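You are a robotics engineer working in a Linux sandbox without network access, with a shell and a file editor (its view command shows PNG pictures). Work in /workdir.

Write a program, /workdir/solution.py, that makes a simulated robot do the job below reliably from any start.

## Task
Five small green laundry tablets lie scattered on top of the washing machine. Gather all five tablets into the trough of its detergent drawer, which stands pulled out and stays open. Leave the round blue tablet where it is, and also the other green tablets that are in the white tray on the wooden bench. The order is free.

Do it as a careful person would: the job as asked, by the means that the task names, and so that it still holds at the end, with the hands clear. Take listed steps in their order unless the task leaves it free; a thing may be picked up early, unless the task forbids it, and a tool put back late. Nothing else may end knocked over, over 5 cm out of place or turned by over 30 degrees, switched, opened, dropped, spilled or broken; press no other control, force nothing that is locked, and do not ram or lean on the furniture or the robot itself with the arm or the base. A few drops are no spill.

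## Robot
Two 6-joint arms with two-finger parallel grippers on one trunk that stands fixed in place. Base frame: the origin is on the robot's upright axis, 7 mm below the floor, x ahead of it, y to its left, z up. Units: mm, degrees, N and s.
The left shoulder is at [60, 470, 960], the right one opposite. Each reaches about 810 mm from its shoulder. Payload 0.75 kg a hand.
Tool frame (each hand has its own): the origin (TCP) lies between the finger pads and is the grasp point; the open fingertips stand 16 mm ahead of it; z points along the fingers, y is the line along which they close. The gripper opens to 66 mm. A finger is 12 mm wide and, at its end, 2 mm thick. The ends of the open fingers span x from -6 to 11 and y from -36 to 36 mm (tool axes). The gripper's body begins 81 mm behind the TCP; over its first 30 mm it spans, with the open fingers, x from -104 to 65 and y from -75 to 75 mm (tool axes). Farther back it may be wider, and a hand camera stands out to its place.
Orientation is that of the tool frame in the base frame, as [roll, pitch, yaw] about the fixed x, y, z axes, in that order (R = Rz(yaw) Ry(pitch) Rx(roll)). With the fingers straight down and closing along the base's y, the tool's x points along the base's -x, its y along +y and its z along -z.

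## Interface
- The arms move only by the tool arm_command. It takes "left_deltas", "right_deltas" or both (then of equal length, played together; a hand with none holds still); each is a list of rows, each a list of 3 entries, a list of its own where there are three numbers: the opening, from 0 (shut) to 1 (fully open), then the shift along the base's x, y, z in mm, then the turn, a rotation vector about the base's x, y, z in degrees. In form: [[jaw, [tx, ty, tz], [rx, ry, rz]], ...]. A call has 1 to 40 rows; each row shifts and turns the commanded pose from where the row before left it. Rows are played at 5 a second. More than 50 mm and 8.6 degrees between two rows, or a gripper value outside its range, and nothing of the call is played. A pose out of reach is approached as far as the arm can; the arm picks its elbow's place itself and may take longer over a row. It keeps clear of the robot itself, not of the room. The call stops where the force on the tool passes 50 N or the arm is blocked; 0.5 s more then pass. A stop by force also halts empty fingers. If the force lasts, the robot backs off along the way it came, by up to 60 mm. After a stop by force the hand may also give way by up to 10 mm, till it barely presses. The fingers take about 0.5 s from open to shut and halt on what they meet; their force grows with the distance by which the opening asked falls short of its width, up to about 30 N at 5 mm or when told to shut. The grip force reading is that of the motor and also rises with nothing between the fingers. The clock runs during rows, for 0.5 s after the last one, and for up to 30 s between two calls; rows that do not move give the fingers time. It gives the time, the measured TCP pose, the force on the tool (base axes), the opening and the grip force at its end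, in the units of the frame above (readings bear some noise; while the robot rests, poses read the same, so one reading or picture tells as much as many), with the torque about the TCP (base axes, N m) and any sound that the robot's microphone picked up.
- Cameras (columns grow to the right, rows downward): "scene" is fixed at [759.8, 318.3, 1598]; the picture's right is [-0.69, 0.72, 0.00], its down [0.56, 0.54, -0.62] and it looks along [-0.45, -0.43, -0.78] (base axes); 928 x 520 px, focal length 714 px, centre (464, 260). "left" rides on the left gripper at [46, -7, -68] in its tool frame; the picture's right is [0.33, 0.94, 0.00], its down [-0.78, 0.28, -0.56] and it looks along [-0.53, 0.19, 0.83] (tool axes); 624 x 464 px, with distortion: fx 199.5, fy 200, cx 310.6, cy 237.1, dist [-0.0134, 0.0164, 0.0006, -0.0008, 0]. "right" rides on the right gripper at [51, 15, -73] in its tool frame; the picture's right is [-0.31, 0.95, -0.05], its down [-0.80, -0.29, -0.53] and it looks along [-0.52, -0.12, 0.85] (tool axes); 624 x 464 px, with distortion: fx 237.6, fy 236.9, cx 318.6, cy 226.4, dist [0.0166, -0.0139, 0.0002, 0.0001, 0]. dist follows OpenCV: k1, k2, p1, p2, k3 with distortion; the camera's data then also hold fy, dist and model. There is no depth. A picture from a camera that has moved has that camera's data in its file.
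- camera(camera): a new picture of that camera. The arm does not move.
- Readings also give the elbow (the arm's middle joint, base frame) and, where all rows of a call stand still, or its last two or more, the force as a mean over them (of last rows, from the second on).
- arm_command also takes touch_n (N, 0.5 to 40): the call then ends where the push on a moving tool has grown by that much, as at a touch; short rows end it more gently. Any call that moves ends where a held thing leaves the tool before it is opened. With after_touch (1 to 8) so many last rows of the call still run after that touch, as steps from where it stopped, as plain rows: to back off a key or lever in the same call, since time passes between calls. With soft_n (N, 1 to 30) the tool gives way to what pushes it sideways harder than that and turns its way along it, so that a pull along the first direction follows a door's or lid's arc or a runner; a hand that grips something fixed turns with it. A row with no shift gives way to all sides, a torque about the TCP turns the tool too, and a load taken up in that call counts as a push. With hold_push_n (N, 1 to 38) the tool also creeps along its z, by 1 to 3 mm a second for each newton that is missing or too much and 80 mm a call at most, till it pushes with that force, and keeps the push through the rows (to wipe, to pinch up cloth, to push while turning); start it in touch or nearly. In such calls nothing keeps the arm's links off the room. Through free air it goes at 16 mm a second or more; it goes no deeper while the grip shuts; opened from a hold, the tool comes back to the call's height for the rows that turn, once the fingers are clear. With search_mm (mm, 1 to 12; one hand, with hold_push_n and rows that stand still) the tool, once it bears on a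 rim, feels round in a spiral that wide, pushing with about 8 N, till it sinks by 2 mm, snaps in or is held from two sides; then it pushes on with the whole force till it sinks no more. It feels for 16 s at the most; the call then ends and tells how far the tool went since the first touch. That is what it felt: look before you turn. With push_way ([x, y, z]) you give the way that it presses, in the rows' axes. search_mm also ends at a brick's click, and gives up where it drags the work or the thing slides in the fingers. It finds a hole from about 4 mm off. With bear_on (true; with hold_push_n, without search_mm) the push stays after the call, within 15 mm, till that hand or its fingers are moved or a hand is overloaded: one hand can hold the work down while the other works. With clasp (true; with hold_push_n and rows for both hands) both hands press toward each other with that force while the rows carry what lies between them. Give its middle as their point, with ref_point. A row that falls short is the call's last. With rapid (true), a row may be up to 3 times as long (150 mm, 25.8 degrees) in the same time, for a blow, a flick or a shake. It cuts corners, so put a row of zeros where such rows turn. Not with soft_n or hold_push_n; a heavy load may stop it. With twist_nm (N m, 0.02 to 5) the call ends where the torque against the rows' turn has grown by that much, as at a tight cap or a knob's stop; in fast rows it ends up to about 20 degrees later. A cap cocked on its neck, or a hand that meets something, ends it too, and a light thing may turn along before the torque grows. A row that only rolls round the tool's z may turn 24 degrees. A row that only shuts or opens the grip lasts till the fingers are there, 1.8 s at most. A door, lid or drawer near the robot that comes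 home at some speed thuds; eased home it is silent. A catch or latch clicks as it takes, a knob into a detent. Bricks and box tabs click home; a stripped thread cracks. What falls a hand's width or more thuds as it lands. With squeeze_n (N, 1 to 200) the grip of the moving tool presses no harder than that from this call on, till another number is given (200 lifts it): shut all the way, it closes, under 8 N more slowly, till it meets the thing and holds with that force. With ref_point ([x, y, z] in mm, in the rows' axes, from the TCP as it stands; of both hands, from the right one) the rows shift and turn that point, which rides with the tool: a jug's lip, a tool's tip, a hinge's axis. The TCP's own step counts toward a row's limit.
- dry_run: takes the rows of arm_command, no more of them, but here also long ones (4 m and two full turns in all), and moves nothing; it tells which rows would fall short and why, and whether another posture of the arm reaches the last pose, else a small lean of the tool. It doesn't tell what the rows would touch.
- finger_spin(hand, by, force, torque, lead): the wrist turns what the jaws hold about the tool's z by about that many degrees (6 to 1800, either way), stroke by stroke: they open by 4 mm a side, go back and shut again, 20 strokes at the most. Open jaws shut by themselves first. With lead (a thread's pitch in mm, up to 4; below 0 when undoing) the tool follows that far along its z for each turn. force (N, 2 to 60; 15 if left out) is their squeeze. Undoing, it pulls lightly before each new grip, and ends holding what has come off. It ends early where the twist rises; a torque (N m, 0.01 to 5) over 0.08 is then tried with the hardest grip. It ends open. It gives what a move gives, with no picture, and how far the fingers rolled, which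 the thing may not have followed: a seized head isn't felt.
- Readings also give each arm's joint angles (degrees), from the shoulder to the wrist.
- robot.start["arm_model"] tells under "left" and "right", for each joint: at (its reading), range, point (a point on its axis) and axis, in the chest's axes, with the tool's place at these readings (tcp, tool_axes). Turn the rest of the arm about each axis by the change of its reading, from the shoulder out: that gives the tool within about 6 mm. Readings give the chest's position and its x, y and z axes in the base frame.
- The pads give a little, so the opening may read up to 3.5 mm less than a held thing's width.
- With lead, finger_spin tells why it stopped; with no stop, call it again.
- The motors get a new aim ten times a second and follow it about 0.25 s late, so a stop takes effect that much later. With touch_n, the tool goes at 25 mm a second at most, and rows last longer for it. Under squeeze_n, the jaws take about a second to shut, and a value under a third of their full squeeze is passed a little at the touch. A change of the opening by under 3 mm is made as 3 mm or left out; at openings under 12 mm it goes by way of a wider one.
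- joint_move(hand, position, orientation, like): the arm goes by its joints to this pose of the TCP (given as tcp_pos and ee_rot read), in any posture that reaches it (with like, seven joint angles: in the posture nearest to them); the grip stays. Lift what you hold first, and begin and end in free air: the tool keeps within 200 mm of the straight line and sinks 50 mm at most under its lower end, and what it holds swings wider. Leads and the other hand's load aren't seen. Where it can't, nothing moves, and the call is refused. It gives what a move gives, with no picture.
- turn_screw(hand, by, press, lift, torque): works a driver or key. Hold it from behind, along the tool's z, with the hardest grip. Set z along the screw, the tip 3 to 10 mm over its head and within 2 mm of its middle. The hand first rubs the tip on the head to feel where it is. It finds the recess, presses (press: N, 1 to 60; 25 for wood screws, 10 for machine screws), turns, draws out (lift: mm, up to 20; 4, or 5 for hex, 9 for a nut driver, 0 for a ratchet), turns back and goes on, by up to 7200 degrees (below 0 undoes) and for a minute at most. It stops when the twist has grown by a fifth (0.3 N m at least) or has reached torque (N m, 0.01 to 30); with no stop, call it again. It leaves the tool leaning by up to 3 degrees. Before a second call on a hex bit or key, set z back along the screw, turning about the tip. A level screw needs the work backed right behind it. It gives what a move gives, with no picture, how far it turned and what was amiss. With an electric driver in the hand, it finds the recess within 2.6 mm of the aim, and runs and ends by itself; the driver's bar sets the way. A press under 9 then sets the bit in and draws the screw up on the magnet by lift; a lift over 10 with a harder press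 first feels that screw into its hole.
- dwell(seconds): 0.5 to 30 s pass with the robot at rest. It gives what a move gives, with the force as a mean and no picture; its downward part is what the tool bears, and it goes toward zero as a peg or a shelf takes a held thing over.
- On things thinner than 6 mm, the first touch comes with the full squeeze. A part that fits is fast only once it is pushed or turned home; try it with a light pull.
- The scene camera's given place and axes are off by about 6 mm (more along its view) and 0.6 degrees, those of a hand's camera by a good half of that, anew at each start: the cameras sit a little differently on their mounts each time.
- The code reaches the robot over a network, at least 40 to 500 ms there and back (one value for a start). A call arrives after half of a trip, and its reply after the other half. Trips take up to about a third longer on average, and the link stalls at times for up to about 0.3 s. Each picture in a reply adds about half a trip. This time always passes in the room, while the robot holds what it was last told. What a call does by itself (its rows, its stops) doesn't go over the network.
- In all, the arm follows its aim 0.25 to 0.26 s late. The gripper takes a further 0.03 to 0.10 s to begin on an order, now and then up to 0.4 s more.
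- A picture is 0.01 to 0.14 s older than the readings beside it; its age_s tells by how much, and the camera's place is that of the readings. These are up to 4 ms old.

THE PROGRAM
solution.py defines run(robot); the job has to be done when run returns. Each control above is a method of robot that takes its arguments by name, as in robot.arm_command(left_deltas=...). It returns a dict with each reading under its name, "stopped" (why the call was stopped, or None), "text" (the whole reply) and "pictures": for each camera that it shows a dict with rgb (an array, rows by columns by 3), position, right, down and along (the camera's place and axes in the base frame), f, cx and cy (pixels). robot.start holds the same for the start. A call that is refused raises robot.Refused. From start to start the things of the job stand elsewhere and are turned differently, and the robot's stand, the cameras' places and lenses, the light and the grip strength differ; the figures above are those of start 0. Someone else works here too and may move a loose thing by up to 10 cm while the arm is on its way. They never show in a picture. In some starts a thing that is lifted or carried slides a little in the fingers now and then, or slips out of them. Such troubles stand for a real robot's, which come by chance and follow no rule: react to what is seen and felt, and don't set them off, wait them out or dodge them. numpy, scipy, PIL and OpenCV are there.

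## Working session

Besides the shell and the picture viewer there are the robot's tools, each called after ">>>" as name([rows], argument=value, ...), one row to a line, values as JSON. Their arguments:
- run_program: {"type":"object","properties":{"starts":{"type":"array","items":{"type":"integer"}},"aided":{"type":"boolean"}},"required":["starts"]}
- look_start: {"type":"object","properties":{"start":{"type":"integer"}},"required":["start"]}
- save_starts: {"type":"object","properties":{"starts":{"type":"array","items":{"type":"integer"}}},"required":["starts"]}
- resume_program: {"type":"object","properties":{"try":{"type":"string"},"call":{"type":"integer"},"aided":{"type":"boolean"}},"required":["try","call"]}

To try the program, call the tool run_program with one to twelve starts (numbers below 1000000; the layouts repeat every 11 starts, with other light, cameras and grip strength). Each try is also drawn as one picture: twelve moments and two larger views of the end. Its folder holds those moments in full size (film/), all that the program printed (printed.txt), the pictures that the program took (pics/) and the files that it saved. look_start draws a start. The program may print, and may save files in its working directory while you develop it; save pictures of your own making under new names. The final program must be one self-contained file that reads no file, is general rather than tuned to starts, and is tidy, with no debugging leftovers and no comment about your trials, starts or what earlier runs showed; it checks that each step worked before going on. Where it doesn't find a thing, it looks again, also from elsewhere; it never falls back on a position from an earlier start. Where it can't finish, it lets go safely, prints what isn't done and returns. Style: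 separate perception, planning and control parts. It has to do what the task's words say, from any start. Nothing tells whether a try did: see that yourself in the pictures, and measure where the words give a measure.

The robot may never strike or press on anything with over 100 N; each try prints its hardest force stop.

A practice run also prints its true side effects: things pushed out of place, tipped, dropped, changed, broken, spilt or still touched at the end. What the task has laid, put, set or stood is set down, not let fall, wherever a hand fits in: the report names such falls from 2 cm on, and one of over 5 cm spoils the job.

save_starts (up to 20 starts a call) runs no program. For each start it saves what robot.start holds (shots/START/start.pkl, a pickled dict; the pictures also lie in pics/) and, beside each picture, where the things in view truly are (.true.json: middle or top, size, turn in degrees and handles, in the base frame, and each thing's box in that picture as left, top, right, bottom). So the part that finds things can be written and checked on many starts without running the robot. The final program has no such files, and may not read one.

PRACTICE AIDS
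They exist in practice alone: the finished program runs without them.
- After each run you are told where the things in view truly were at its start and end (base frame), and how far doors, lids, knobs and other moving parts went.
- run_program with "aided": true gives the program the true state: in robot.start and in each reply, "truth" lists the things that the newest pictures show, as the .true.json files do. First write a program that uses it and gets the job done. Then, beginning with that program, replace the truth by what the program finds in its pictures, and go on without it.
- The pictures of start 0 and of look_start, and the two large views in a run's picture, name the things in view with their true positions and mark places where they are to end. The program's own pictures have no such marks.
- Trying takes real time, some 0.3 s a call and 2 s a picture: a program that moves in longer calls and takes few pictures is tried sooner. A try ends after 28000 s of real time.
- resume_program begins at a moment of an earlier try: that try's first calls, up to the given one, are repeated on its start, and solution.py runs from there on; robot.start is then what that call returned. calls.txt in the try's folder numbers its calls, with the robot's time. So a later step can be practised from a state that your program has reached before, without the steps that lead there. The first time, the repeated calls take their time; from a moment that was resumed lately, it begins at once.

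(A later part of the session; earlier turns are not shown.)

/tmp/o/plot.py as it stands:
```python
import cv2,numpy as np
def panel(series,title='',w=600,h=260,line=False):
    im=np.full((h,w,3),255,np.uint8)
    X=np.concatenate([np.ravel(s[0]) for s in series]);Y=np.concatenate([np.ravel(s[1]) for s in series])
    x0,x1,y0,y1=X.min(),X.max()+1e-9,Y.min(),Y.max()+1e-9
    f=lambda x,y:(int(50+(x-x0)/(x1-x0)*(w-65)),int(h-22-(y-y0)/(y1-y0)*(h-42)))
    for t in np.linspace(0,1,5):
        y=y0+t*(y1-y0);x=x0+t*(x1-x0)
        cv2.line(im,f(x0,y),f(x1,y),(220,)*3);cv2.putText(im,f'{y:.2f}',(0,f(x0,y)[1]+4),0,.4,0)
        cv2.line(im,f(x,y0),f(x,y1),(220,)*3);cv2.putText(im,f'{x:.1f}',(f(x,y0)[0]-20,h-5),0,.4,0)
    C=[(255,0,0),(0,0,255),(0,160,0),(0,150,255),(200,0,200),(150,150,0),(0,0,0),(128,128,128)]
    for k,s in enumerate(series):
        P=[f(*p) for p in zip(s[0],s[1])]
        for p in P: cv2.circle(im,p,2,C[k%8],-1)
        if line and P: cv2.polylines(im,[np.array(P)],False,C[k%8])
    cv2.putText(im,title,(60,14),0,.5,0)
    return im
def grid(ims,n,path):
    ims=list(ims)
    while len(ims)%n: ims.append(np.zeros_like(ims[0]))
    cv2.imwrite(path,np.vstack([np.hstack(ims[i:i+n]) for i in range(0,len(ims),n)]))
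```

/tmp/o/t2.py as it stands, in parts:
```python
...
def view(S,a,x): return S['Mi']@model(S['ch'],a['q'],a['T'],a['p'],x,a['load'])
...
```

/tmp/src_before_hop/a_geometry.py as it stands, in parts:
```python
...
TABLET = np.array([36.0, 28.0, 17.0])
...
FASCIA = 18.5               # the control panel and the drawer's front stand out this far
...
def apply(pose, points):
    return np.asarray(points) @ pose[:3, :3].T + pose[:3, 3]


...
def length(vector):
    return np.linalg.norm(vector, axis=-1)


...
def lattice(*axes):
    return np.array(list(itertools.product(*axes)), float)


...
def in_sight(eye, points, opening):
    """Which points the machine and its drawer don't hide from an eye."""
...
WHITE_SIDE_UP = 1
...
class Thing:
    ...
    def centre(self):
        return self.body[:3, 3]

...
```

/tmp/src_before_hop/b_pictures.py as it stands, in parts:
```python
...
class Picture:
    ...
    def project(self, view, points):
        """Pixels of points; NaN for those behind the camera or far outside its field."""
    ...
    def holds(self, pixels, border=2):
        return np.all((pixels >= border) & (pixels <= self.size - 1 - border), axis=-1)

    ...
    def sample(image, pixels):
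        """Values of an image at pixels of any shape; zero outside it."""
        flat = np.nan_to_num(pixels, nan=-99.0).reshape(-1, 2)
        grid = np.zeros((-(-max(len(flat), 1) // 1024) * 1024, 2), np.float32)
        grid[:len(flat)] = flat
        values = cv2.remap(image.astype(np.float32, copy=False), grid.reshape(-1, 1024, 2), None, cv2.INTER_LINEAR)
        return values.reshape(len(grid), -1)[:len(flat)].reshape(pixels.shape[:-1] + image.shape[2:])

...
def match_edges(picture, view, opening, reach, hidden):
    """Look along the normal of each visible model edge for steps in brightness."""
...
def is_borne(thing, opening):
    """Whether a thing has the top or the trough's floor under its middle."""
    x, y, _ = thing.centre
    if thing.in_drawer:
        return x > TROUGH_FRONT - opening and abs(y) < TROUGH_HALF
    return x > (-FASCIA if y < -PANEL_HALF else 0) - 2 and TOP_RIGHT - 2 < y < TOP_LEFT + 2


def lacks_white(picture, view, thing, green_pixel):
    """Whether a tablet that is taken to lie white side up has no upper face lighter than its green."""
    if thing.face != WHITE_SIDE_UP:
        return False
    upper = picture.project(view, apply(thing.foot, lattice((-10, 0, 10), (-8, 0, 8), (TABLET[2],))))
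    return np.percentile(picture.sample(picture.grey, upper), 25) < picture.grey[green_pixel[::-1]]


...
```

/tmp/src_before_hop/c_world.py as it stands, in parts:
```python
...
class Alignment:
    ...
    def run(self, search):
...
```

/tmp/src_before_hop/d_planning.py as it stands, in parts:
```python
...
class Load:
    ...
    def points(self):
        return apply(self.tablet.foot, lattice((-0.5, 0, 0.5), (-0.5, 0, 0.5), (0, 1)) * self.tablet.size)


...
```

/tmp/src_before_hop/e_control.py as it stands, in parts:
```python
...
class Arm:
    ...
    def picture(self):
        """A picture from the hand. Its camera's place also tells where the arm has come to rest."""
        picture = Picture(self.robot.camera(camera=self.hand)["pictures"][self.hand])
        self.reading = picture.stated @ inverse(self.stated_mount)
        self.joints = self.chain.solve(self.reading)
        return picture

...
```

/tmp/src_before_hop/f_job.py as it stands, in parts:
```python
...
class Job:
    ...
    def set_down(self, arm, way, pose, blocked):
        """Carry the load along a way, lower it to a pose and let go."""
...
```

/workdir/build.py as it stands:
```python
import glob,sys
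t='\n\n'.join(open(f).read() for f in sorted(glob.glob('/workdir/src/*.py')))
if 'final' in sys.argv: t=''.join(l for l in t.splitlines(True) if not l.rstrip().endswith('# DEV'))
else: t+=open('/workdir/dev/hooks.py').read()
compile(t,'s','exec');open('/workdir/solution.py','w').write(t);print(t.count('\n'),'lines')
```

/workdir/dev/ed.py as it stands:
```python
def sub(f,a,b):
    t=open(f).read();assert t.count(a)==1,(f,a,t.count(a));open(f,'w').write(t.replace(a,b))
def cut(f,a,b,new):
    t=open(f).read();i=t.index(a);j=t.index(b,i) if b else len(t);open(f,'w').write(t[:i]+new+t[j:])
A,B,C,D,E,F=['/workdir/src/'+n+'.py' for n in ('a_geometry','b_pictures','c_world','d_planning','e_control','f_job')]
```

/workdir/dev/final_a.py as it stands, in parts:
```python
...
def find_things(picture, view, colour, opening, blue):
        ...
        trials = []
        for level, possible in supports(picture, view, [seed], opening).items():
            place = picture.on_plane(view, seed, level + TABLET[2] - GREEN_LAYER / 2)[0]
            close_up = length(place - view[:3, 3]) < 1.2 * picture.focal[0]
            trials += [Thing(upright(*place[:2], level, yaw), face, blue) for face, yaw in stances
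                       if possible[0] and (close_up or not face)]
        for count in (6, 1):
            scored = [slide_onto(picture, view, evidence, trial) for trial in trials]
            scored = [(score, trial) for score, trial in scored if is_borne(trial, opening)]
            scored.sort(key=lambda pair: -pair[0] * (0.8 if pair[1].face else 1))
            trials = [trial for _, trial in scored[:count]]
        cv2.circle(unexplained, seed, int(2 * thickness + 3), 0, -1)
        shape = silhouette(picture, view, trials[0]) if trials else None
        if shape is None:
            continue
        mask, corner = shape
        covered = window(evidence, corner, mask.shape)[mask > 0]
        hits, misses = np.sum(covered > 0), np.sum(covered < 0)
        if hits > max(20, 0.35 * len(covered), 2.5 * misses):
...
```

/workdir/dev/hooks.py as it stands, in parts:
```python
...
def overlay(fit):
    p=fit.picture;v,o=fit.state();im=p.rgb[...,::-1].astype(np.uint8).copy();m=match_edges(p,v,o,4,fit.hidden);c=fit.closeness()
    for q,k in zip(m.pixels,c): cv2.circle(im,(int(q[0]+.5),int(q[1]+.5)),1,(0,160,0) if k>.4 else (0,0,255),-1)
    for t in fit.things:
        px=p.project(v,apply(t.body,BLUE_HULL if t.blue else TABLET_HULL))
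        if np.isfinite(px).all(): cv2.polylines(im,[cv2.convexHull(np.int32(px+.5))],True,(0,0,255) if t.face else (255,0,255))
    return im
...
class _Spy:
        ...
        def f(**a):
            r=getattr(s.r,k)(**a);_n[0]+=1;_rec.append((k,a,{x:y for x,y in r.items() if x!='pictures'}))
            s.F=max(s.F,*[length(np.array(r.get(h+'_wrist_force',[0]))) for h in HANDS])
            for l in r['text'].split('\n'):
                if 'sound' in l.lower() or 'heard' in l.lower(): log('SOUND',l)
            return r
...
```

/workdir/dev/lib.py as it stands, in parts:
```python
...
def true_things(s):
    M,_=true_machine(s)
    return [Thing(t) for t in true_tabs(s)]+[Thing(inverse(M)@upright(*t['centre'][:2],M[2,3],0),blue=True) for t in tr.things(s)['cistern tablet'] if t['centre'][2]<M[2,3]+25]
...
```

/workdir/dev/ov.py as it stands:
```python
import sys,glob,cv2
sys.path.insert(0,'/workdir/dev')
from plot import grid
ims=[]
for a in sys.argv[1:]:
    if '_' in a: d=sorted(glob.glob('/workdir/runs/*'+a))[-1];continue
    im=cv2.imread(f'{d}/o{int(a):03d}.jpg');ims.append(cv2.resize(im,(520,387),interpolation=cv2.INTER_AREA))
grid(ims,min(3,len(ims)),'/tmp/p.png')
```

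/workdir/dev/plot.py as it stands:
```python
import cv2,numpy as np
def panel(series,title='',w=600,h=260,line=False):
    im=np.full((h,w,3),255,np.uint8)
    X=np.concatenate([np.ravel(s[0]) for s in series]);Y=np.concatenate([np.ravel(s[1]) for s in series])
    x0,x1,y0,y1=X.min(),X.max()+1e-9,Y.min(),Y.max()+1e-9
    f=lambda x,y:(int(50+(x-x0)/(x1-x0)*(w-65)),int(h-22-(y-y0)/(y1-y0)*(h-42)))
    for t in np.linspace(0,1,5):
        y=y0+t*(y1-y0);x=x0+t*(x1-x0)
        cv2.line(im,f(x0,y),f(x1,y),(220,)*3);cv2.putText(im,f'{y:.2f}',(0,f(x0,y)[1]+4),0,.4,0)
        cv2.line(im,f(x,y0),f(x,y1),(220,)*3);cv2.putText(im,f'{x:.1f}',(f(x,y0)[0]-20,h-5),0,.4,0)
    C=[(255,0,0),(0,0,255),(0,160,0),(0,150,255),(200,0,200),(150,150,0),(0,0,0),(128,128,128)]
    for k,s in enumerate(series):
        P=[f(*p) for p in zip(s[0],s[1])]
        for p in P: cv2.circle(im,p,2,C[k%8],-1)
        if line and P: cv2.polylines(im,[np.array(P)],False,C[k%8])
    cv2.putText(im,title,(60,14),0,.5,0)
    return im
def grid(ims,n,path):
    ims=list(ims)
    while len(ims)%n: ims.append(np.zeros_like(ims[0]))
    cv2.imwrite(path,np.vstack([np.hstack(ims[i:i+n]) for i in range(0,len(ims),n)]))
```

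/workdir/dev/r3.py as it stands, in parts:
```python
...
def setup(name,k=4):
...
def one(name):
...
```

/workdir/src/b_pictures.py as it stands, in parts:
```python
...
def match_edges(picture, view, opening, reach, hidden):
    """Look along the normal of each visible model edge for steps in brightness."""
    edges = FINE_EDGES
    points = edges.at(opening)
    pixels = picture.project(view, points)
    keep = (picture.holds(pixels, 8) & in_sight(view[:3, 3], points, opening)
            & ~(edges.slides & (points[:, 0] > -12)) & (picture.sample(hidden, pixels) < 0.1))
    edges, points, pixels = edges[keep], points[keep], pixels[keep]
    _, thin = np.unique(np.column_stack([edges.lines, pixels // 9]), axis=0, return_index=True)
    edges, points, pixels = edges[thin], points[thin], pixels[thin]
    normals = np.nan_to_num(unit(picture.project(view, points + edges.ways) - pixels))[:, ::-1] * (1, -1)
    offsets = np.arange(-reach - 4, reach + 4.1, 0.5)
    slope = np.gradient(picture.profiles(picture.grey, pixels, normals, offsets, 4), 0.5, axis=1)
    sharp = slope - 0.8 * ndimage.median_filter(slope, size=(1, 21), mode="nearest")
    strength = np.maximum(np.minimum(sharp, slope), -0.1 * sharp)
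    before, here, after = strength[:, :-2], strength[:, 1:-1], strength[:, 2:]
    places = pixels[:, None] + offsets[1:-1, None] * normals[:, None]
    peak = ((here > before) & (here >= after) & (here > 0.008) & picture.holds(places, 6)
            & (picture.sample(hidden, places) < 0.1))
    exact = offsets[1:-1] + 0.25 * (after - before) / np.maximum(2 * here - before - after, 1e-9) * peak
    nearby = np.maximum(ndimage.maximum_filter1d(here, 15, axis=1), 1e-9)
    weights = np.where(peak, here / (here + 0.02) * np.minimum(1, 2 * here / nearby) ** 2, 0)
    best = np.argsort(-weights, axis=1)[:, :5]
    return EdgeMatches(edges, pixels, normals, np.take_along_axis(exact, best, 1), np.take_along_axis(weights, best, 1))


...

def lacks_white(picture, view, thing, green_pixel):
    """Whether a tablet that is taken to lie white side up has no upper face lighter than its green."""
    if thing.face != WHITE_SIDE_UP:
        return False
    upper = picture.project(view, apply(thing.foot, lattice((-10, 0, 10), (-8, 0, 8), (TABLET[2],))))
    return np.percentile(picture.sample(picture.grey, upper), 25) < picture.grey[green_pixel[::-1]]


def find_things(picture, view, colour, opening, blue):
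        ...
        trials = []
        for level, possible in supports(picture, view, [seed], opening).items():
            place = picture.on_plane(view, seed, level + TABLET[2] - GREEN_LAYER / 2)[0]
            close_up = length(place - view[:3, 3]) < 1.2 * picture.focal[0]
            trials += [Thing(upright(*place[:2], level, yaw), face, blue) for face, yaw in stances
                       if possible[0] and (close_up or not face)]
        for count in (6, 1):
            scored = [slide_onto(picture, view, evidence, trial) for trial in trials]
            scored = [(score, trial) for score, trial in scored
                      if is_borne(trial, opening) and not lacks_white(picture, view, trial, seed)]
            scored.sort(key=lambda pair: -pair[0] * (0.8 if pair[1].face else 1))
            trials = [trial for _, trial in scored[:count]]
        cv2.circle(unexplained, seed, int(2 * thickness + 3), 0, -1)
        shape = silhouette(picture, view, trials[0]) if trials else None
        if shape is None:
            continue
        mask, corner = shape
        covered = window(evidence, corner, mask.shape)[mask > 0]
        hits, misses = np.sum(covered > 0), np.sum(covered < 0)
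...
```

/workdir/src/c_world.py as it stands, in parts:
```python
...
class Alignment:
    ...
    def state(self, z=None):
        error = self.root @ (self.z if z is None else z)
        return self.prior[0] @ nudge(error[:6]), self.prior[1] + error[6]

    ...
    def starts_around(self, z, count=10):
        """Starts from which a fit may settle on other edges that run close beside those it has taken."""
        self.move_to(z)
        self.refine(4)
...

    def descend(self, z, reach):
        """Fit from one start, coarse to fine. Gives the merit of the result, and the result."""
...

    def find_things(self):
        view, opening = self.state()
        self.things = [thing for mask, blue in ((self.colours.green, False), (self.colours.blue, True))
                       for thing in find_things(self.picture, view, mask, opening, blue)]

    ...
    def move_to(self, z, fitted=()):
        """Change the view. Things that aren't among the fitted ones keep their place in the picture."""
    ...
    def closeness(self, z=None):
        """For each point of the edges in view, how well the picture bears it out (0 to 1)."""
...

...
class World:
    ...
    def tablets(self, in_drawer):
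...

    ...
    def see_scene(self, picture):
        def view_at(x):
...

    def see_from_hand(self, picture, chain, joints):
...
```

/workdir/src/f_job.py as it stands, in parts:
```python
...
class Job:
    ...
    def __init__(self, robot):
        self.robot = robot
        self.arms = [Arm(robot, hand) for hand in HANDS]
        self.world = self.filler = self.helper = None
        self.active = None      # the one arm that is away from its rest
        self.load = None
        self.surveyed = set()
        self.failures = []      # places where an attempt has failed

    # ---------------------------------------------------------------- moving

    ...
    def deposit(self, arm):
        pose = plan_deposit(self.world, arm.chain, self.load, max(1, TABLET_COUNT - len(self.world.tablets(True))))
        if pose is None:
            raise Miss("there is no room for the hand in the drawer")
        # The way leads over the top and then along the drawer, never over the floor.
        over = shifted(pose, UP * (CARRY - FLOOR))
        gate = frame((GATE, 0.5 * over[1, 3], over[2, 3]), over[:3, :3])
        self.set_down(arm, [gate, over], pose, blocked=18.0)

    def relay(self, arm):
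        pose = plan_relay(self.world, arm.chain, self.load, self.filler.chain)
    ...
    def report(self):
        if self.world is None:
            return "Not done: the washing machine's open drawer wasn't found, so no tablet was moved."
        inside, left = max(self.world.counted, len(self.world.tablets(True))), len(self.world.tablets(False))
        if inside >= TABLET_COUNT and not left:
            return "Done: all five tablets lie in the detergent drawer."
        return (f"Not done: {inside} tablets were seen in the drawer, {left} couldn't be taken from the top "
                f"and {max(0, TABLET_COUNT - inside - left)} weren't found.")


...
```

```bash
cat /tmp/bash_jobs.1000/be6fd365f80c/std{out,err}
```

```text
010_start7 s:79/2 r:73/2 r:75/0 r:69/2 l:70/2 l:67/2 l:81/1 l:49/2 r:75/1
012_start199 s:73/0 l:67/1 l:74/1 l:67/1 l:63/1 r:72/4 r:64/3 r:70/1 r:77/2
013_start17 -
015_start306 -
015_start308 -
016_start4107 s:70/0 l:67/7 l:59/7 l:56/7 l:65/8 r:71/4 r:66/3 r:71/3 r:65/3
016_start951386 -
020_start4107 s:71/0 l:65/8 l:59/8 l:52/7 l:66/7 r:72/4 r:67/3 r:71/3 r:64/3
412 mean 1.31 >3.5: 11 >6: 8 agree 0.714 rejected 0

real	12m59.273s
user	25m38.097s
sys	0m4.217s
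```

```bash
cd /workdir/dev && cat > r6.py <<'EOF'
from r3 import *
name=sys.argv[1]
s,w,ch,L=setup(name);T=true_things(s)
w.see_scene(L[0][2]);print('scene things',[(t.centre.round(),round(t.blur,1)) for t in w.things],w.fit.doubt)
n,c,p,q=L[1];w.see_from_hand(p,ch[c],q);f=w.fit;print('doubt',f.doubt,len(f.landmarks))
R=[]
z0=f.z.copy()
for z in f.starts_around(z0,80):
    m,z=f.descend(z,3.5);E=[min(length(t.centre-u.centre) for u in T) for t in f.things]
    v,o=f.state();mt=match_edges(p,v,o,4,f.hidden);cl=f.closeness()
    R.append((m,np.median(E),v[:3,3],o,z,np.bincount(mt.edges.lines,cl,16),np.bincount(mt.edges.lines,None,16)))
R.sort(key=lambda r:-r[0])
for r in R[:3]+[r for r in R if r[1]<3][:3]: print('%.1f E %.1f'%r[:2],r[2],'%.1f'%r[3],'z %.1f'%length(r[4]),'\n   ',r[5],'\n   ',r[6])
ims=[]
for r in (R[0],[r for r in R if r[1]<3][0]):
    f.move_to(r[4]);ims.append(overlay(f,4)[:1100,480:2000])
cv2.imwrite('/tmp/p.png',cv2.resize(np.vstack(ims),None,fx=.75,fy=.75,interpolation=cv2.INTER_AREA))
for n,c,p,q in L[2:]: w.see_from_hand(p,ch[c],q);print(c,w.fit.doubt)
EOF
export OMP_NUM_THREADS=1; time python r6.py 020_start4107
```

```text
scene things [(array([129., -87.,   8.]), np.float64(10.2)), (array([  66., -232.,    8.]), np.float64(13.7)), (array([ 179., -269.,    8.]), np.float64(13.7)), (array([ 178., -210.,    8.]), np.float64(14.6)), (array([ 199., -111.,    9.]), np.float64(18.0))] 28.31095810009224
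doubt 13.640104491369701 0
65.1 E 7.3 [-142.6   25.5  235.1] 183.5 z 2.3 
    [24.2  0.   5.3 12.4 11.1 12.6  0.   4.9  1.7  0.   0.5  1.  11.  13.2 14.1 11.7] 
    [26 20 11 23 12 15  2  7  2  0  2  2 16 17 16 16]
64.6 E 7.3 [-142.4   25.5  235. ] 183.4 z 2.3 
    [24.3  0.   5.4 11.9 11.1 12.6  0.   3.9  1.7  0.   0.5  0.9 11.  13.5 14.4 11.7] 
    [26 20 12 22 12 15  2  6  2  0  2  2 15 17 16 16]
63.5 E 6.6 [-142.8   25.3  235.2] 183.7 z 2.2 
    [24.4  0.   5.3 12.  11.  11.   0.   4.3  1.6  0.   0.5  1.  11.3 13.  14.8 11.9] 
    [27 20 11 22 12 14  3  6  2  0  2  2 16 17 17 16]
60.1 E 0.7 [-150.7   25.1  233.5] 189.6 z 2.2 
    [ 1.3 17.2  1.6 12.2 10.9 11.9  0.   7.4  1.4  0.   0.8  1.3 12.1 14.  14.5 11.5] 
    [24 19 13 20 12 14  3 10  2  0  2  2 15 17 16 15]
55.0 E 1.2 [-149.8   25.3  233.4] 188.8 z 2.1 
    [ 0.9 14.9  1.  12.1 10.9 11.3  0.   5.9  1.4  0.   0.7  1.3 12.1 14.  14.4 11.4] 
    [26 20 12 20 12 14  3  8  2  0  2  2 15 17 16 15]
50.2 E 2.9 [-152.8   24.1  235.7] 184.4 z 2.2 
    [ 1.6 17.2  0.3 11.5 10.6 12.   0.   2.1  1.5  0.   1.   8.9  8.2 14.7 15.1  9.7] 
    [23 19 13 20 12 14  5 12  2  0 11 12 13 19 17 14]
left 2.7144121256228466
left 2.459764096591387
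left 2.689928649994142
right 10.685282412609126
right 2.4350480939429247
right 2.22320521597617
right 1.5549512404576544
real	0m33.157s
user	0m32.930s
sys	0m0.192s
```

View /tmp/p.png

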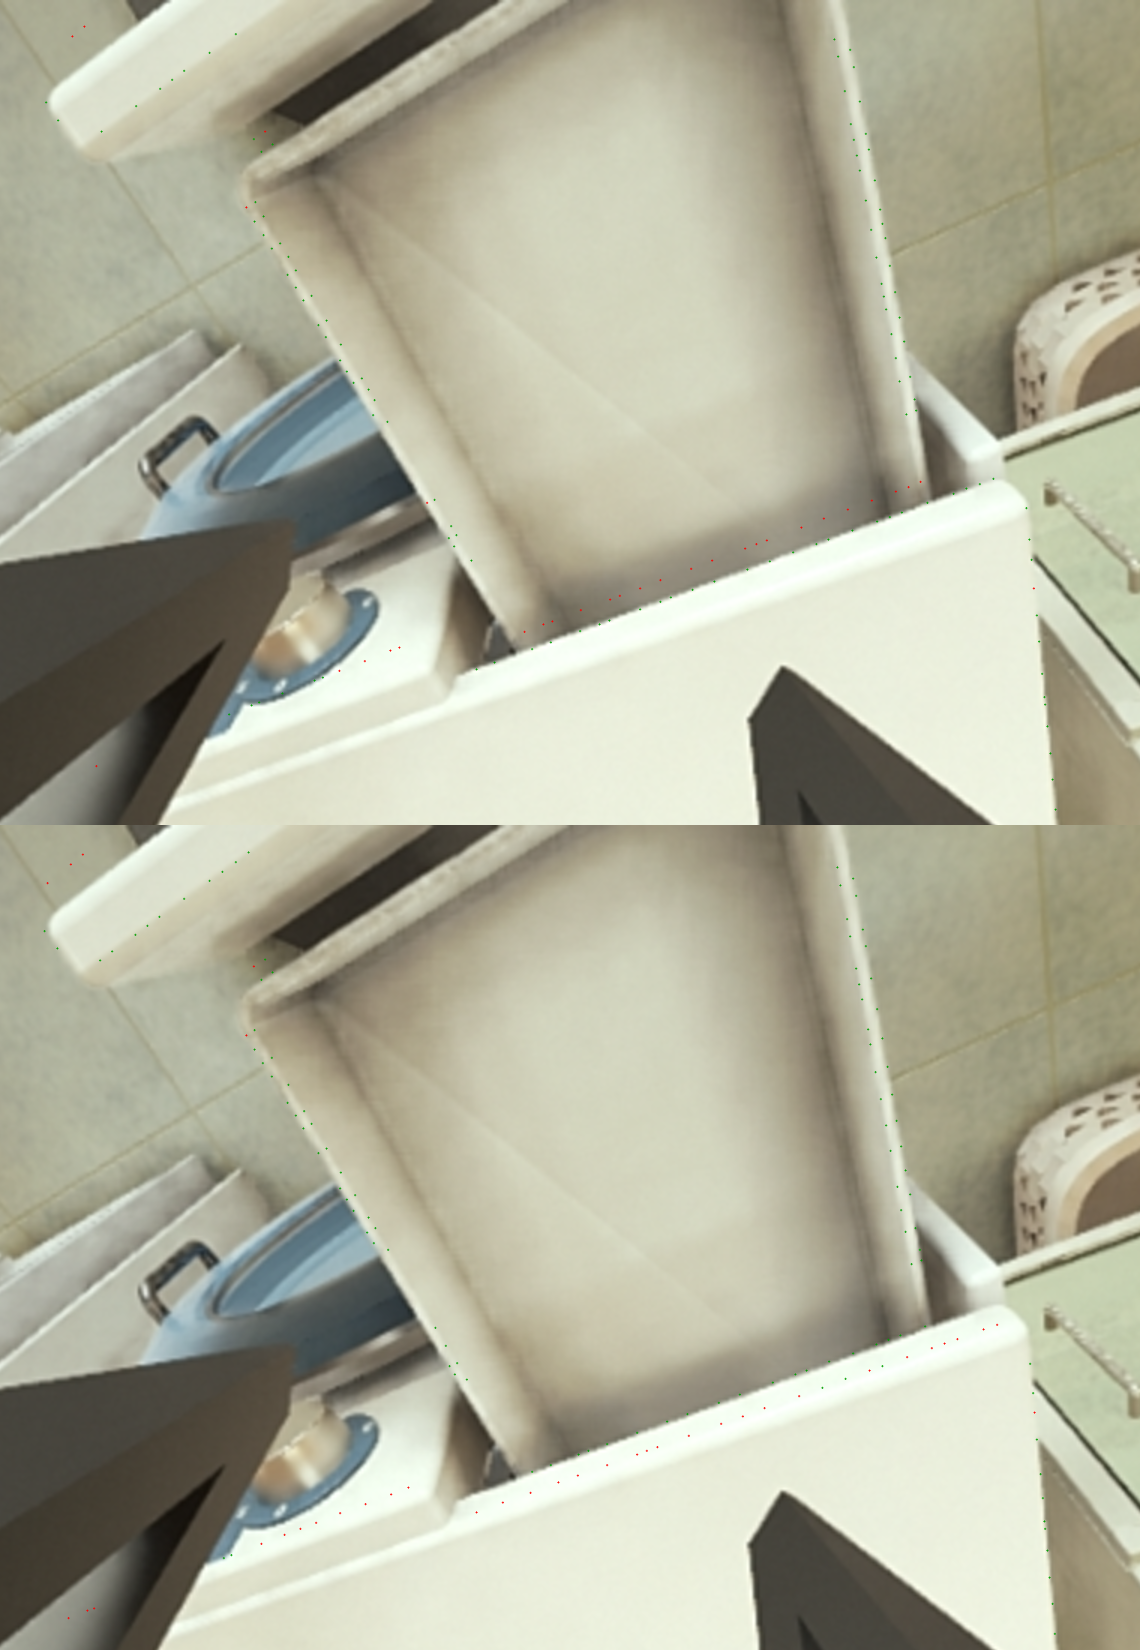

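```bash
cd /workdir/dev && python - <<'EOF'
from ed import *
sub(B,"    _, thin = np.unique(np.column_stack([edges.lines, pixels // 9]), axis=0, return_index=True)\n",
"""    # From the front, the first edge is a mere fold between white faces, so it gets fewer points.
    spacing = np.where((edges.lines == 0) & (view[0, 3] < -FASCIA), 30, 9)
    _, thin = np.unique(np.column_stack([edges.lines, pixels // spacing[:, None]]), axis=0, return_index=True)
""")
EOF
export OMP_NUM_THREADS=1; time python r3.py t 020_start4107 016_start4107 015_start304 016_start590431 020_start330007 020_start5500; python - <<'EOF'
import cProfile,pstats
from r3 import *
cProfile.run("one('020_start4107')",'/tmp/prof');pstats.Stats('/tmp/prof').sort_stats('cumtime').print_stats(22)
EOF
```

```text
020_start4107 s:71/0 l:68/1 l:71/0 l:66/1 l:79/1 r:75/3 r:70/2 r:77/2 r:76/2
016_start4107 s:70/0 l:69/1 l:71/1 l:69/1 l:82/1 r:75/3 r:68/2 r:72/2 r:78/2
015_start304 s:80/0 r:75/0 r:80/1 r:75/1 l:77/1 l:80/1 l:84/0 l:58/2 r:80/0
016_start590431 s:82/1 r:72/2 r:78/0 r:72/1 r:83/2
020_start330007 s:72/4 r:64/2 r:73/0 r:75/1 l:67/1 l:58/1 l:80/1 l:58/1 r:85/1
020_start5500 s:86/1 l:56/1 l:63/0 l:72/1 l:61/1 r:78/0 r:77/1 r:71/1 r:82/1
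44 mean 1.09 >3.5: 0 >6: 0 agree 0.727 rejected 0
Mon Jan  4 11:24:59 2027    /tmp/prof

         8789349 function calls (8770950 primitive calls) in 24.244 seconds

   Ordered by: cumulative time
   List reduced from 497 to 22 due to restriction <22>

   ncalls  tottime  percall  cumtime  percall filename:lineno(function)
        1    0.000    0.000   24.253   24.253 {built-in method builtins.exec}
        1    0.003    0.003   24.252   24.252 <string>:1(<module>)
        1    0.000    0.000   24.249   24.249 /workdir/dev/r3.py:18(one)
        9    0.001    0.000   23.737    2.637 /workdir/src/c_world.py:280(absorb)
        9    0.001    0.000   23.260    2.584 /workdir/src/c_world.py:78(run)
      109    0.005    0.000   18.319    0.168 /workdir/src/c_world.py:98(descend)
     3743    0.754    0.000   14.842    0.004 /workdir/src/b_pictures.py:131(match_edges)
        8    0.000    0.000   14.101    1.763 /workdir/src/c_world.py:271(see_from_hand)
     3336    0.044    0.000   13.030    0.004 /workdir/src/c_world.py:174(closeness)
      109    0.003    0.000   12.573    0.115 /workdir/src/c_world.py:168(search_opening)
24859/15232    0.007    0.000   12.564    0.001 {built-in method builtins.max}
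     3209    0.017    0.000   12.559    0.004 /workdir/src/c_world.py:172(<lambda>)
        1    0.000    0.000    9.639    9.639 /workdir/src/c_world.py:265(see_scene)
      407    0.022    0.000    6.000    0.015 /workdir/src/c_world.py:184(refine)
   255157    4.934    0.000    4.934    0.000 {method 'reduce' of 'numpy.ufunc' objects}
     3873    0.694    0.000    4.503    0.001 /workdir/src/a_geometry.py:121(in_sight)
      839    0.037    0.000    3.507    0.004 /workdir/src/c_world.py:10(jacobian_of)
    81317    1.791    0.000    3.444    0.000 /workdir/src/b_pictures.py:23(project)
     4428    1.762    0.000    3.432    0.001 /workdir/src/b_pictures.py:55(profiles)
      409    0.018    0.000    3.351    0.008 /workdir/src/c_world.py:15(robust_fit)


real	1m11.598s
user	2m19.740s
sys	0m0.542s
```

```bash
cd /workdir/dev && head -30 s2.py s4.py s5.py; export OMP_NUM_THREADS=1; (python r3.py hop2 > /tmp/r3_hop2.txt 2>&1; python s2.py "range(60)" > /tmp/s2.txt 2>&1) &
sleep 1
```

```text
==> s2.py <==
from lib import *
from multiprocessing import Pool
import os
cv2.setNumThreads(1)
def one(s):
    p=Picture(tr.shot(s)['pictures']['scene']);M,o=true_machine(s)
    f=f'/tmp/st{s}.pkl'
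    if not os.path.exists(f): pickle.dump(search_machine(p),open(f,'wb'))
    t=time.time();w=World(pickle.load(open(f,'rb'))[0][1],{});a=w.see_scene(p);E,extra=grade(w.things,s)
    if len(E)==6 and not extra and a: return ""
    return f"{s} a{w.fit.agreement(.65):.2f} z{length(w.fit.z):.1f} {(w.x[:5]-np.r_[M[:3,3],heading(M[:3,0]),o]).round().astype(int)} n{len(E)} {E.max(0,initial=0).round().astype(int)} {extra or ''}"
if __name__=='__main__':
    print('\n'.join(filter(None,Pool(2).map(one,eval(sys.argv[1])))))

==> s4.py <==
from lib import *
import lib
s=23
p=Picture(tr.shot(s)['pictures']['scene']);w=World(pickle.load(open(f'/tmp/st{s}.pkl','rb'))[0][1],{});w.see_scene(p);v=w.fit.state()[0];c=w.fit.colours
ev=np.where(c.green,1,p.shaded-1).astype(np.float32)
for t in true_things(s)[:5]:
    sc,u=slide_onto(p,v,ev,t);m,k=silhouette(p,v,u);cov=window(ev,k,m.shape)[m>0];print(sc,m.sum(),cv2.contourArea(cv2.convexHull(p.project(v,apply(u.body,TABLET_HULL)).astype(np.float32))),(cov>0).sum(),window(c.green,k-3,np.add(m.shape,6)).sum())
print(grade(w.things,s))

==> s5.py <==
from lib import *
from multiprocessing import Pool
cv2.setNumThreads(1)
def one(s):
    st=tr.shot(s);M,o=true_machine(s);out=f'{s}'
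    mounts={h:measure_mount(Picture(st['pictures'][h]),pose_of(st,h)) for h in HANDS}
    for h in HANDS:
        p=Picture(st['pictures'][h]);ch=Chain(st,h);sc,stand=search_machine(p)[0]
        w=World(stand,mounts);a=w.see_from_hand(p,ch,ch.solve(pose_of(st,h)))
        out+=f" | {h} s{sc:.0f} a{a:.2f} {(w.x[:5]-np.r_[M[:3,3],heading(M[:3,0]),o]).round().astype(int)} n{len(w.things)}"
    return out
if __name__=='__main__': print('\n'.join(Pool(2).map(one,range(11))))
```

```bash
cd /workdir/dev && python - <<'EOF'
from ed import *
sub(F,"        self.failures = []      # places where an attempt has failed\n","        self.failures = []      # places where an attempt has failed\n        self.delivered = 0      # tablets that were felt between the fingers till they lay in the trough\n")
sub(F,"        self.set_down(arm, [gate, over], pose, blocked=18.0)\n","        self.set_down(arm, [gate, over], pose, blocked=18.0)\n        self.delivered += 1\n")
sub(F,"""        inside, left = max(self.world.counted, len(self.world.tablets(True))), len(self.world.tablets(False))
""","""        inside = max(self.delivered, self.world.counted, len(self.world.tablets(True)))
        left = len(self.world.tablets(False))
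""")
sub(F,"tablets were seen in the drawer,","tablets lie in the drawer,")
EOF
grep -v "   miss" ../runs/020_start110002/log.txt | grep -E "down|  at|END" | tail -22; python -c "
import cv2,glob
f=sorted(glob.glob('/workdir/runs/020_start110002/o*.jpg'));print([x[-7:-4] for x in f[-14:]])"
```

```text
59   at (43,-47,19.8 a-84 t0 r-0) foot [2.5 -0 19.8]
62 down left (-84,22,-80.7 a-180 t0 r0)
65   at (-84,23,-80.2 a-180 t0 r-0)
77   at (176,-198,22.8 a16 t25 r-0) foot [7 0.2 21.9]
80 down right (43,-65,22.3 a60 t25 r0)
83   at (44,-65,25.2 a60 t25 r-0)
95   at (42,-62,20.3 a-125 t0 r0) foot [2.8 -0.4 20.3]
98 down left (-78,-30,-80.1 a-180 t0 r0)
100   at (-78,-29,-80.5 a180 t0 r-0)
112   at (240,-269,23.0 a69 t40 r-0) foot [10.6 0.5 21.1]
115 down right (45,-39,20.7 a90 t40 r0)
118   at (45,-38,22.1 a90 t40 r0)
130   at (44,-34,19.5 a-85 t0 r0) foot [2.9 0 19.5]
133 down left (-31,-15,-78.0 a0 t10 r0)
135   at (-31,-15,-78.4 a0 t10 r0)
148   at (246,-201,21.5 a35 t40 r-0) foot [10 0.3 19.7]
151 down right (45,-37,21.6 a90 t40 r0)
153   at (45,-36,22.9 a90 t40 r0)
165   at (47,-30,20.4 a0 t0 r0) foot [2.2 -0 20.4]
168 down left (-89,15,-77.1 a-180 t10 r0)
171   at (-88,11,-63.5 a-180 t9 r1)
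197 END F32 real 659
['158', '162', '165', '175', '176', '178', '180', '182', '184', '186', '190', '192', '194', '196']
```

```bash
cd /workdir && grep -v "   miss" runs/020_start110002/log.txt | grep -E "look left|down left|BAD|look scene" | sed -E 's/ T\([^)]*\)//g; s/ B\([^)]*\)//' | tail -42; python dev/ov.py 020_start110002 104 126 139 162 175 178
```

```text
3 look scene a0.79 z1.9 o135 n0
6 look left a0.60 z1.2 o135 n0
8 look left a0.64 z1.0 o134 n0
10 look left a0.69 z1.0 o134 n0
11 look scene a0.77 z0.8 o134 n0
13 look left a0.70 z0.7 o134 n0
18 look left a0.76 z1.3 o134 n0
21 down left (-29,35,-73.7 a0 t10 r12)
27 look left a0.67 z1.5 o134 n1 D(-29,37)
28 look scene a0.74 z0.7 o134 n1 D(-29,37)
52 look scene a0.78 z0.7 o134 n1 D(-29,37)
56 look left a0.71 z0.7 o134 n1 D(-29,37)
59 look left a0.75 z0.6 o134 n1 D(-29,37)
62 down left (-84,22,-80.7 a-180 t0 r0)
69 look left a0.54 z1.4 o134 n2 D(-82,22) D(-30,36)
70 look scene a0.76 z0.6 o134 n2 D(-81,21) D(-30,36)
88 look scene a0.77 z0.6 o134 n2 D(-81,21) D(-30,37)
92 look left a0.75 z0.6 o134 n2 D(-83,23) Df3(-29,32)
95 look left a0.73 z0.7 o134 n2 D(-84,23) Df3(-29,32)
98 down left (-78,-30,-80.1 a-180 t0 r0)
104 look left a0.58 z1.0 o134 n3 D(-82,22) D(-74,-30) D(-30,36)
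105 look scene a0.77 z0.5 o134 n3 D(-81,20) D(-74,-28) D(-30,36)
123 look scene a0.78 z0.5 o135 n3 D(-81,20) D(-74,-28) D(-30,36)
127 look left a0.74 z0.4 o135 n3 D(-81,20) D(-75,-29) D(-30,36)
130 look left a0.79 z0.5 o135 n3 D(-81,20) D(-75,-29) D(-30,36)
133 down left (-31,-15,-78.0 a0 t10 r0)
139 look left a0.63 z0.9 o134 n4 D(-81,22) D(-74,-30) D(-35,-15) D(-29,37)
140 look scene a0.76 z0.4 o135 n4 D(-81,21) D(-74,-28) D(-35,-14) D(-29,37)
158 look scene a0.78 z0.4 o135 n4 D(-81,21) D(-74,-28) D(-35,-14) D(-29,37)
162 look left a0.73 z0.6 o135 n4 D(-74,-28) Df3(-61,18) D(-35,-16) D(-30,37)
165 look left a0.61 z0.7 o135 n4 D(-74,-28) Df3(-61,18) D(-35,-16) D(-30,37)
168 down left (-89,15,-77.1 a-180 t10 r0)
175 look left a0.54 z1.1 o135 n4 D(-87,16) D(-75,-30) Df3(-61,18) D(-35,-15) D(-30,37)
176 look scene a0.77 z0.3 o135 n4 D(-91,-7) D(-75,-30) Df3(-61,18) D(-35,-14) D(-30,37)
178 look left a0.62 z0.8 o135 n4 D(-85,12) D(-74,-30) D(-35,-16) D(-29,36)
180 look left a0.61 z1.0 o134 n4 D(-85,18) D(-73,-29) D(-35,-16) D(-30,36)
182 look left a0.65 z0.6 o134 n4 D(-82,17) D(-74,-29) D(-35,-15) D(-30,36)
184 look left a0.73 z0.8 o134 n4 D(-82,17) D(-70,-29) D(-35,-16) D(-30,37)
186 look left a0.85 z1.1 o134 n4 D(-82,17) D(-70,-29) D(-35,-16) D(-30,37)[ WARN:0@0.029] global loadsave.cpp:275 findDecoder imread_('/workdir/runs/020_start110002/o126.jpg'): can't open/read file: check file path/integrity
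Traceback (most recent call last):
  File "/workdir/dev/ov.py", line 7, in <module>
    im=cv2.imread(f'{d}/o{int(a):03d}.jpg');ims.append(cv2.resize(im,(520,387),interpolation=cv2.INTER_AREA))
                                                       ~~~~~~~~~~^^^^^^^^^^^^^^^^^^^^^^^^^^^^^^^^^^^^^^^^^^^
cv2.error: OpenCV(4.12.0) /io/opencv/modules/imgproc/src/resize.cpp:4208: error: (-215:Assertion failed) !ssize.empty() in function 'resize'
```

```bash
cd /workdir && python dev/ov.py 020_start110002 92 139 162 165 175 180
```

```text
(no output)
```

View /tmp/p.png

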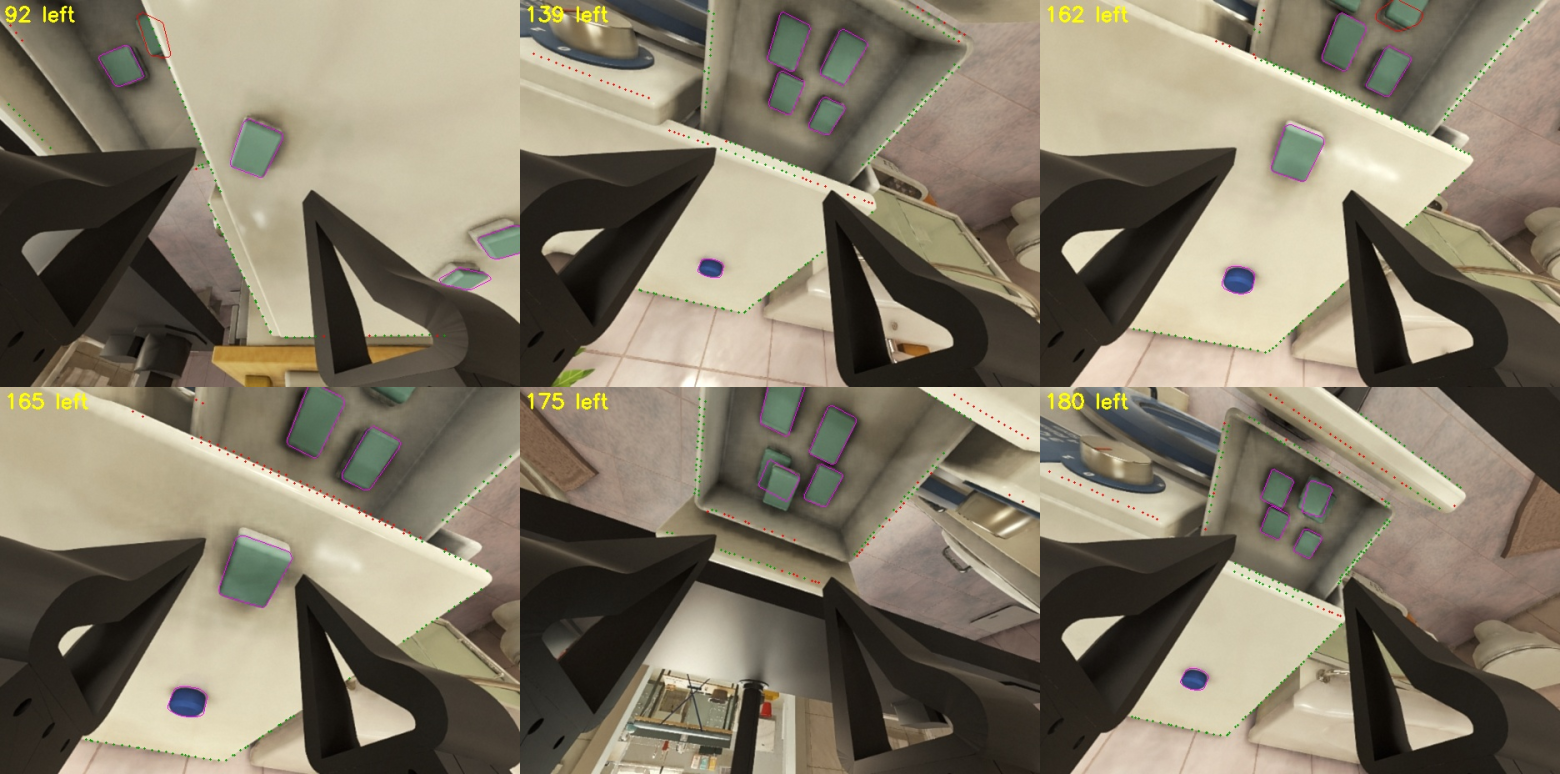

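```bash
cd /workdir/dev && python - <<'EOF'
from ed import *
cut(B,"def lacks_white(","def find_things(",'''def shows_face(picture, view, thing, opening, green_pixel):
    """Whether the picture can bear out that a tablet lies on an unusual face.

    All of it has to be in view, and a white side that is up has to be lighter than the green.
    """
    corners = apply(thing.foot, lattice((-0.5, 0.5), (-0.5, 0.5), (0.3, 1)) * thing.size)
    if not np.all(picture.holds(picture.project(view, corners)) & in_sight(view[:3, 3], corners, opening)):
        return False
    upper = picture.project(view, apply(thing.foot, lattice((-10, 0, 10), (-8, 0, 8), (TABLET[2],))))
    lighter = np.percentile(picture.sample(picture.grey, upper), 25) >= picture.grey[green_pixel[::-1]]
    return lighter or thing.face != WHITE_SIDE_UP


''')
sub(B,"""            scored = [(score, trial) for score, trial in scored
                      if is_borne(trial, opening) and not lacks_white(picture, view, trial, seed)]
""","""            scored = [(score, trial) for score, trial in scored if is_borne(trial, opening)
                      and (not trial.face or shows_face(picture, view, trial, opening, seed))]
""")
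EOF
grep -c "Df\|Tf" ../runs/020*/log.txt ../runs/014*/log.txt; sleep 420; cat /tmp/r3_hop2.txt /tmp/s2.txt
```

```text
../runs/020_start110002/log.txt:6
../runs/020_start220005/log.txt:0
../runs/020_start330007/log.txt:0
../runs/020_start4107/log.txt:0
../runs/020_start440008/log.txt:0
../runs/020_start5500/log.txt:0
../runs/020_start550009/log.txt:0
../runs/020_start66001/log.txt:0
../runs/020_start660010/log.txt:0
../runs/020_start725904/log.txt:0
../runs/014_start12/log.txt:39
../runs/014_start15/log.txt:0
../runs/014_start25/log.txt:38cat: /tmp/s2.txt: No such file or directory
```

```bash
sleep 400; cat /tmp/r3_hop2.txt /tmp/s2.txt; cd /workdir; grep -E "Tf|grasp|Miss|width" runs/014_start12/log.txt | sed -E 's/ D(f.)?\([^)]*\)//g; s/ B\([^)]*\)//; s/ T\([^)]*\)//g' | head -30
```

```text
010_start7 s:79/2 r:75/2 r:78/0 r:74/2 l:72/2 l:70/2 l:82/1 l:49/2 r:75/1
012_start199 s:74/0 l:70/1 l:76/1 l:67/1 l:63/1 r:75/4 r:69/3 r:76/1 r:78/2
013_start17 -
015_start302 s:75/0 l:77/1 l:80/0 l:73/1 l:85/0 r:73/4 r:73/2 r:77/1 r:77/2
015_start306 -
015_start308 -
016_start951386 -
020_start110002 s:79/4 l:61/4 l:65/2 l:70/2 l:70/2 r:70/1 r:70/2 r:78/2 r:73/2
412 mean 1.13 >3.5: 3 >6: 0 agree 0.733 rejected 0
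12 grasp left (47,74,20.2 a-130 t50 r0) m 0 w 36.0
18   width 35.1
28 look left a0.73 z1.0 o196 n0 Tf2(53,81)
30 look left a0.68 z0.2 o196 n0 Tf2(52,79)
30 grasp left (55,83,21.7 a-126 t50 r0) m 0 w 36.0
35 look left a0.51 z0.3 o196 n0 Tf2(52,79)
36   width 35.5
46 look left a0.73 z0.8 o196 n0 Tf1(57,86)
60 grasp left (95,-24,22.1 a-53 t20 r0) m 6.8 w 28.0
64   width 27.4
84 grasp right (70,-138,21.8 a3 t15 r0) m 6.6 w 28.0
90   width 28.1
98 look right a0.59 z1.3 o196 n1 Tf1(48,90)
99 look scene a0.75 z0.4 o196 n1 Tf1(48,90)
103 look left a0.81 z0.6 o196 n1 Tf1(57,85)
103 grasp left (53,33,20.0 a54 t0 r0) m 8.1 w 28.0
106 look left a0.78 z0.3 o196 n1 Tf1(57,85)
107   width 27.4
116 look left a0.77 z0.5 o196 n2 Tf1(57,85)
117 look scene a0.87 z0.2 o196 n2 Tf1(57,85)
119 look left a0.73 z0.8 o196 n2 Tf1(57,86)
119 grasp left (59,85,20.0 a-48 t0 r0) m 8.8 w 28.0
122 look left a0.67 z0.7 o196 n2 Tf1(57,86)
123   width 27.8
136 grasp right (196,-202,22.3 a53 t25 r0) m 5.9 w 28.0
140   width 28.1
153 grasp left (48,28,20.0 a-114 t0 r0) m 8.2 w 28.0
157   width 27.4
170 grasp right (97,-271,20.0 a104 t0 r0) m 8.3 w 28.0
174   width 27.4
```

```bash
cd /workdir/dev; export OMP_NUM_THREADS=1; while pgrep -f "s2.py range" >/dev/null && [ $((SECONDS)) -lt 330 ]; do sleep 5; done; cat /tmp/s2.txt; python r1.py 999 014_start12 014_start25 020_start110002 020_start4107
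```

```text
014_start12 173s 3:D0/0T5 28:D0/0T5f 73:D1/1T5f 74:D1/1T4f 98:D1/1T5f 99:D1/1T4f 116:D2/2T4f 117:D2/2T3f 148:D2/2T4f 149:D2/2T3f 165:D3/3T2f 182:D3/3T3f 183:D3/3T2f 199:D4/4T1f
014_start25 159s 3:D0/0T5 28:D0/0T5f 50:D1/1T5f 51:D1/1T4f 68:D2/2T4f 69:D2/2T3f 91:D2/2T4f 92:D2/2T3f 110:D3/2T2f 111:D3/3T2f 125:D4/4T1f 142:D4/4T2f 143:D4/4T1f 160:D5/4T1f 161:D5/4T0f 163:D5/5T0f
020_start110002 196s 3:D0/0T5 27:D1/1T4 51:D1/1T5 52:D1/1T4 69:D2/2T4 70:D2/2T3 87:D2/2T4 88:D2/2T3 104:D3/3T3 105:D3/3T2 122:D3/3T3 123:D3/3T2 139:D4/4T1 157:D4/4T2 158:D4/4T1 175:D5/5T1f 176:D6/5T0f 178:D5/5T0f 180:D4/5T0
020_start4107 181s 3:D0/0T4 6:D0/0T5 29:D1/1T5 30:D1/1T4 52:D1/1T5 70:D2/1T4 71:D2/1T3 88:D2/1T4 89:D2/1T3 99:D2/2T3 117:D3/3T3 118:D3/3T2 134:D3/3T3 135:D3/3T2 165:D3/3T3 166:D3/3T2 189:D4/3T2 190:D4/3T1 192:D4/4T1 215:D5/4T1 216:D5/4T0 218:D5/5T0
```

```bash
cd /workdir/dev; while pgrep -f "^python s2.py" >/dev/null && [ $((SECONDS)) -lt 500 ]; do sleep 5; done; pgrep -af s2.py | head -3; cat /tmp/s2.txt; ls /tmp/st?.pkl | wc -l
```

```text
10
```

```bash
cd /workdir/dev; while kill -0 7738 2>/dev/null && [ $((SECONDS)) -lt 540 ]; do sleep 5; done; cat /tmp/s2.txt; ps -o etime,time,cmd -p 7738,7739,7740
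```

```text
    ELAPSED     TIME CMD
```

```bash
for i in $(seq 100); do kill -0 7738 2>/dev/null || break; sleep 5; done; cat /tmp/s2.txt; cd /workdir && python build.py
```

```text
40 a0.76 z0.8 [ 1  8 -3  1 -2] n5 [ 2  3 12] 
46 a0.86 z0.7 [-15  -4   0  -1   2] n5 [4 1 9] 
57 a0.86 z1.0 [5 9 0 0 1] n5 [2 1 3] 
1689 lines
```

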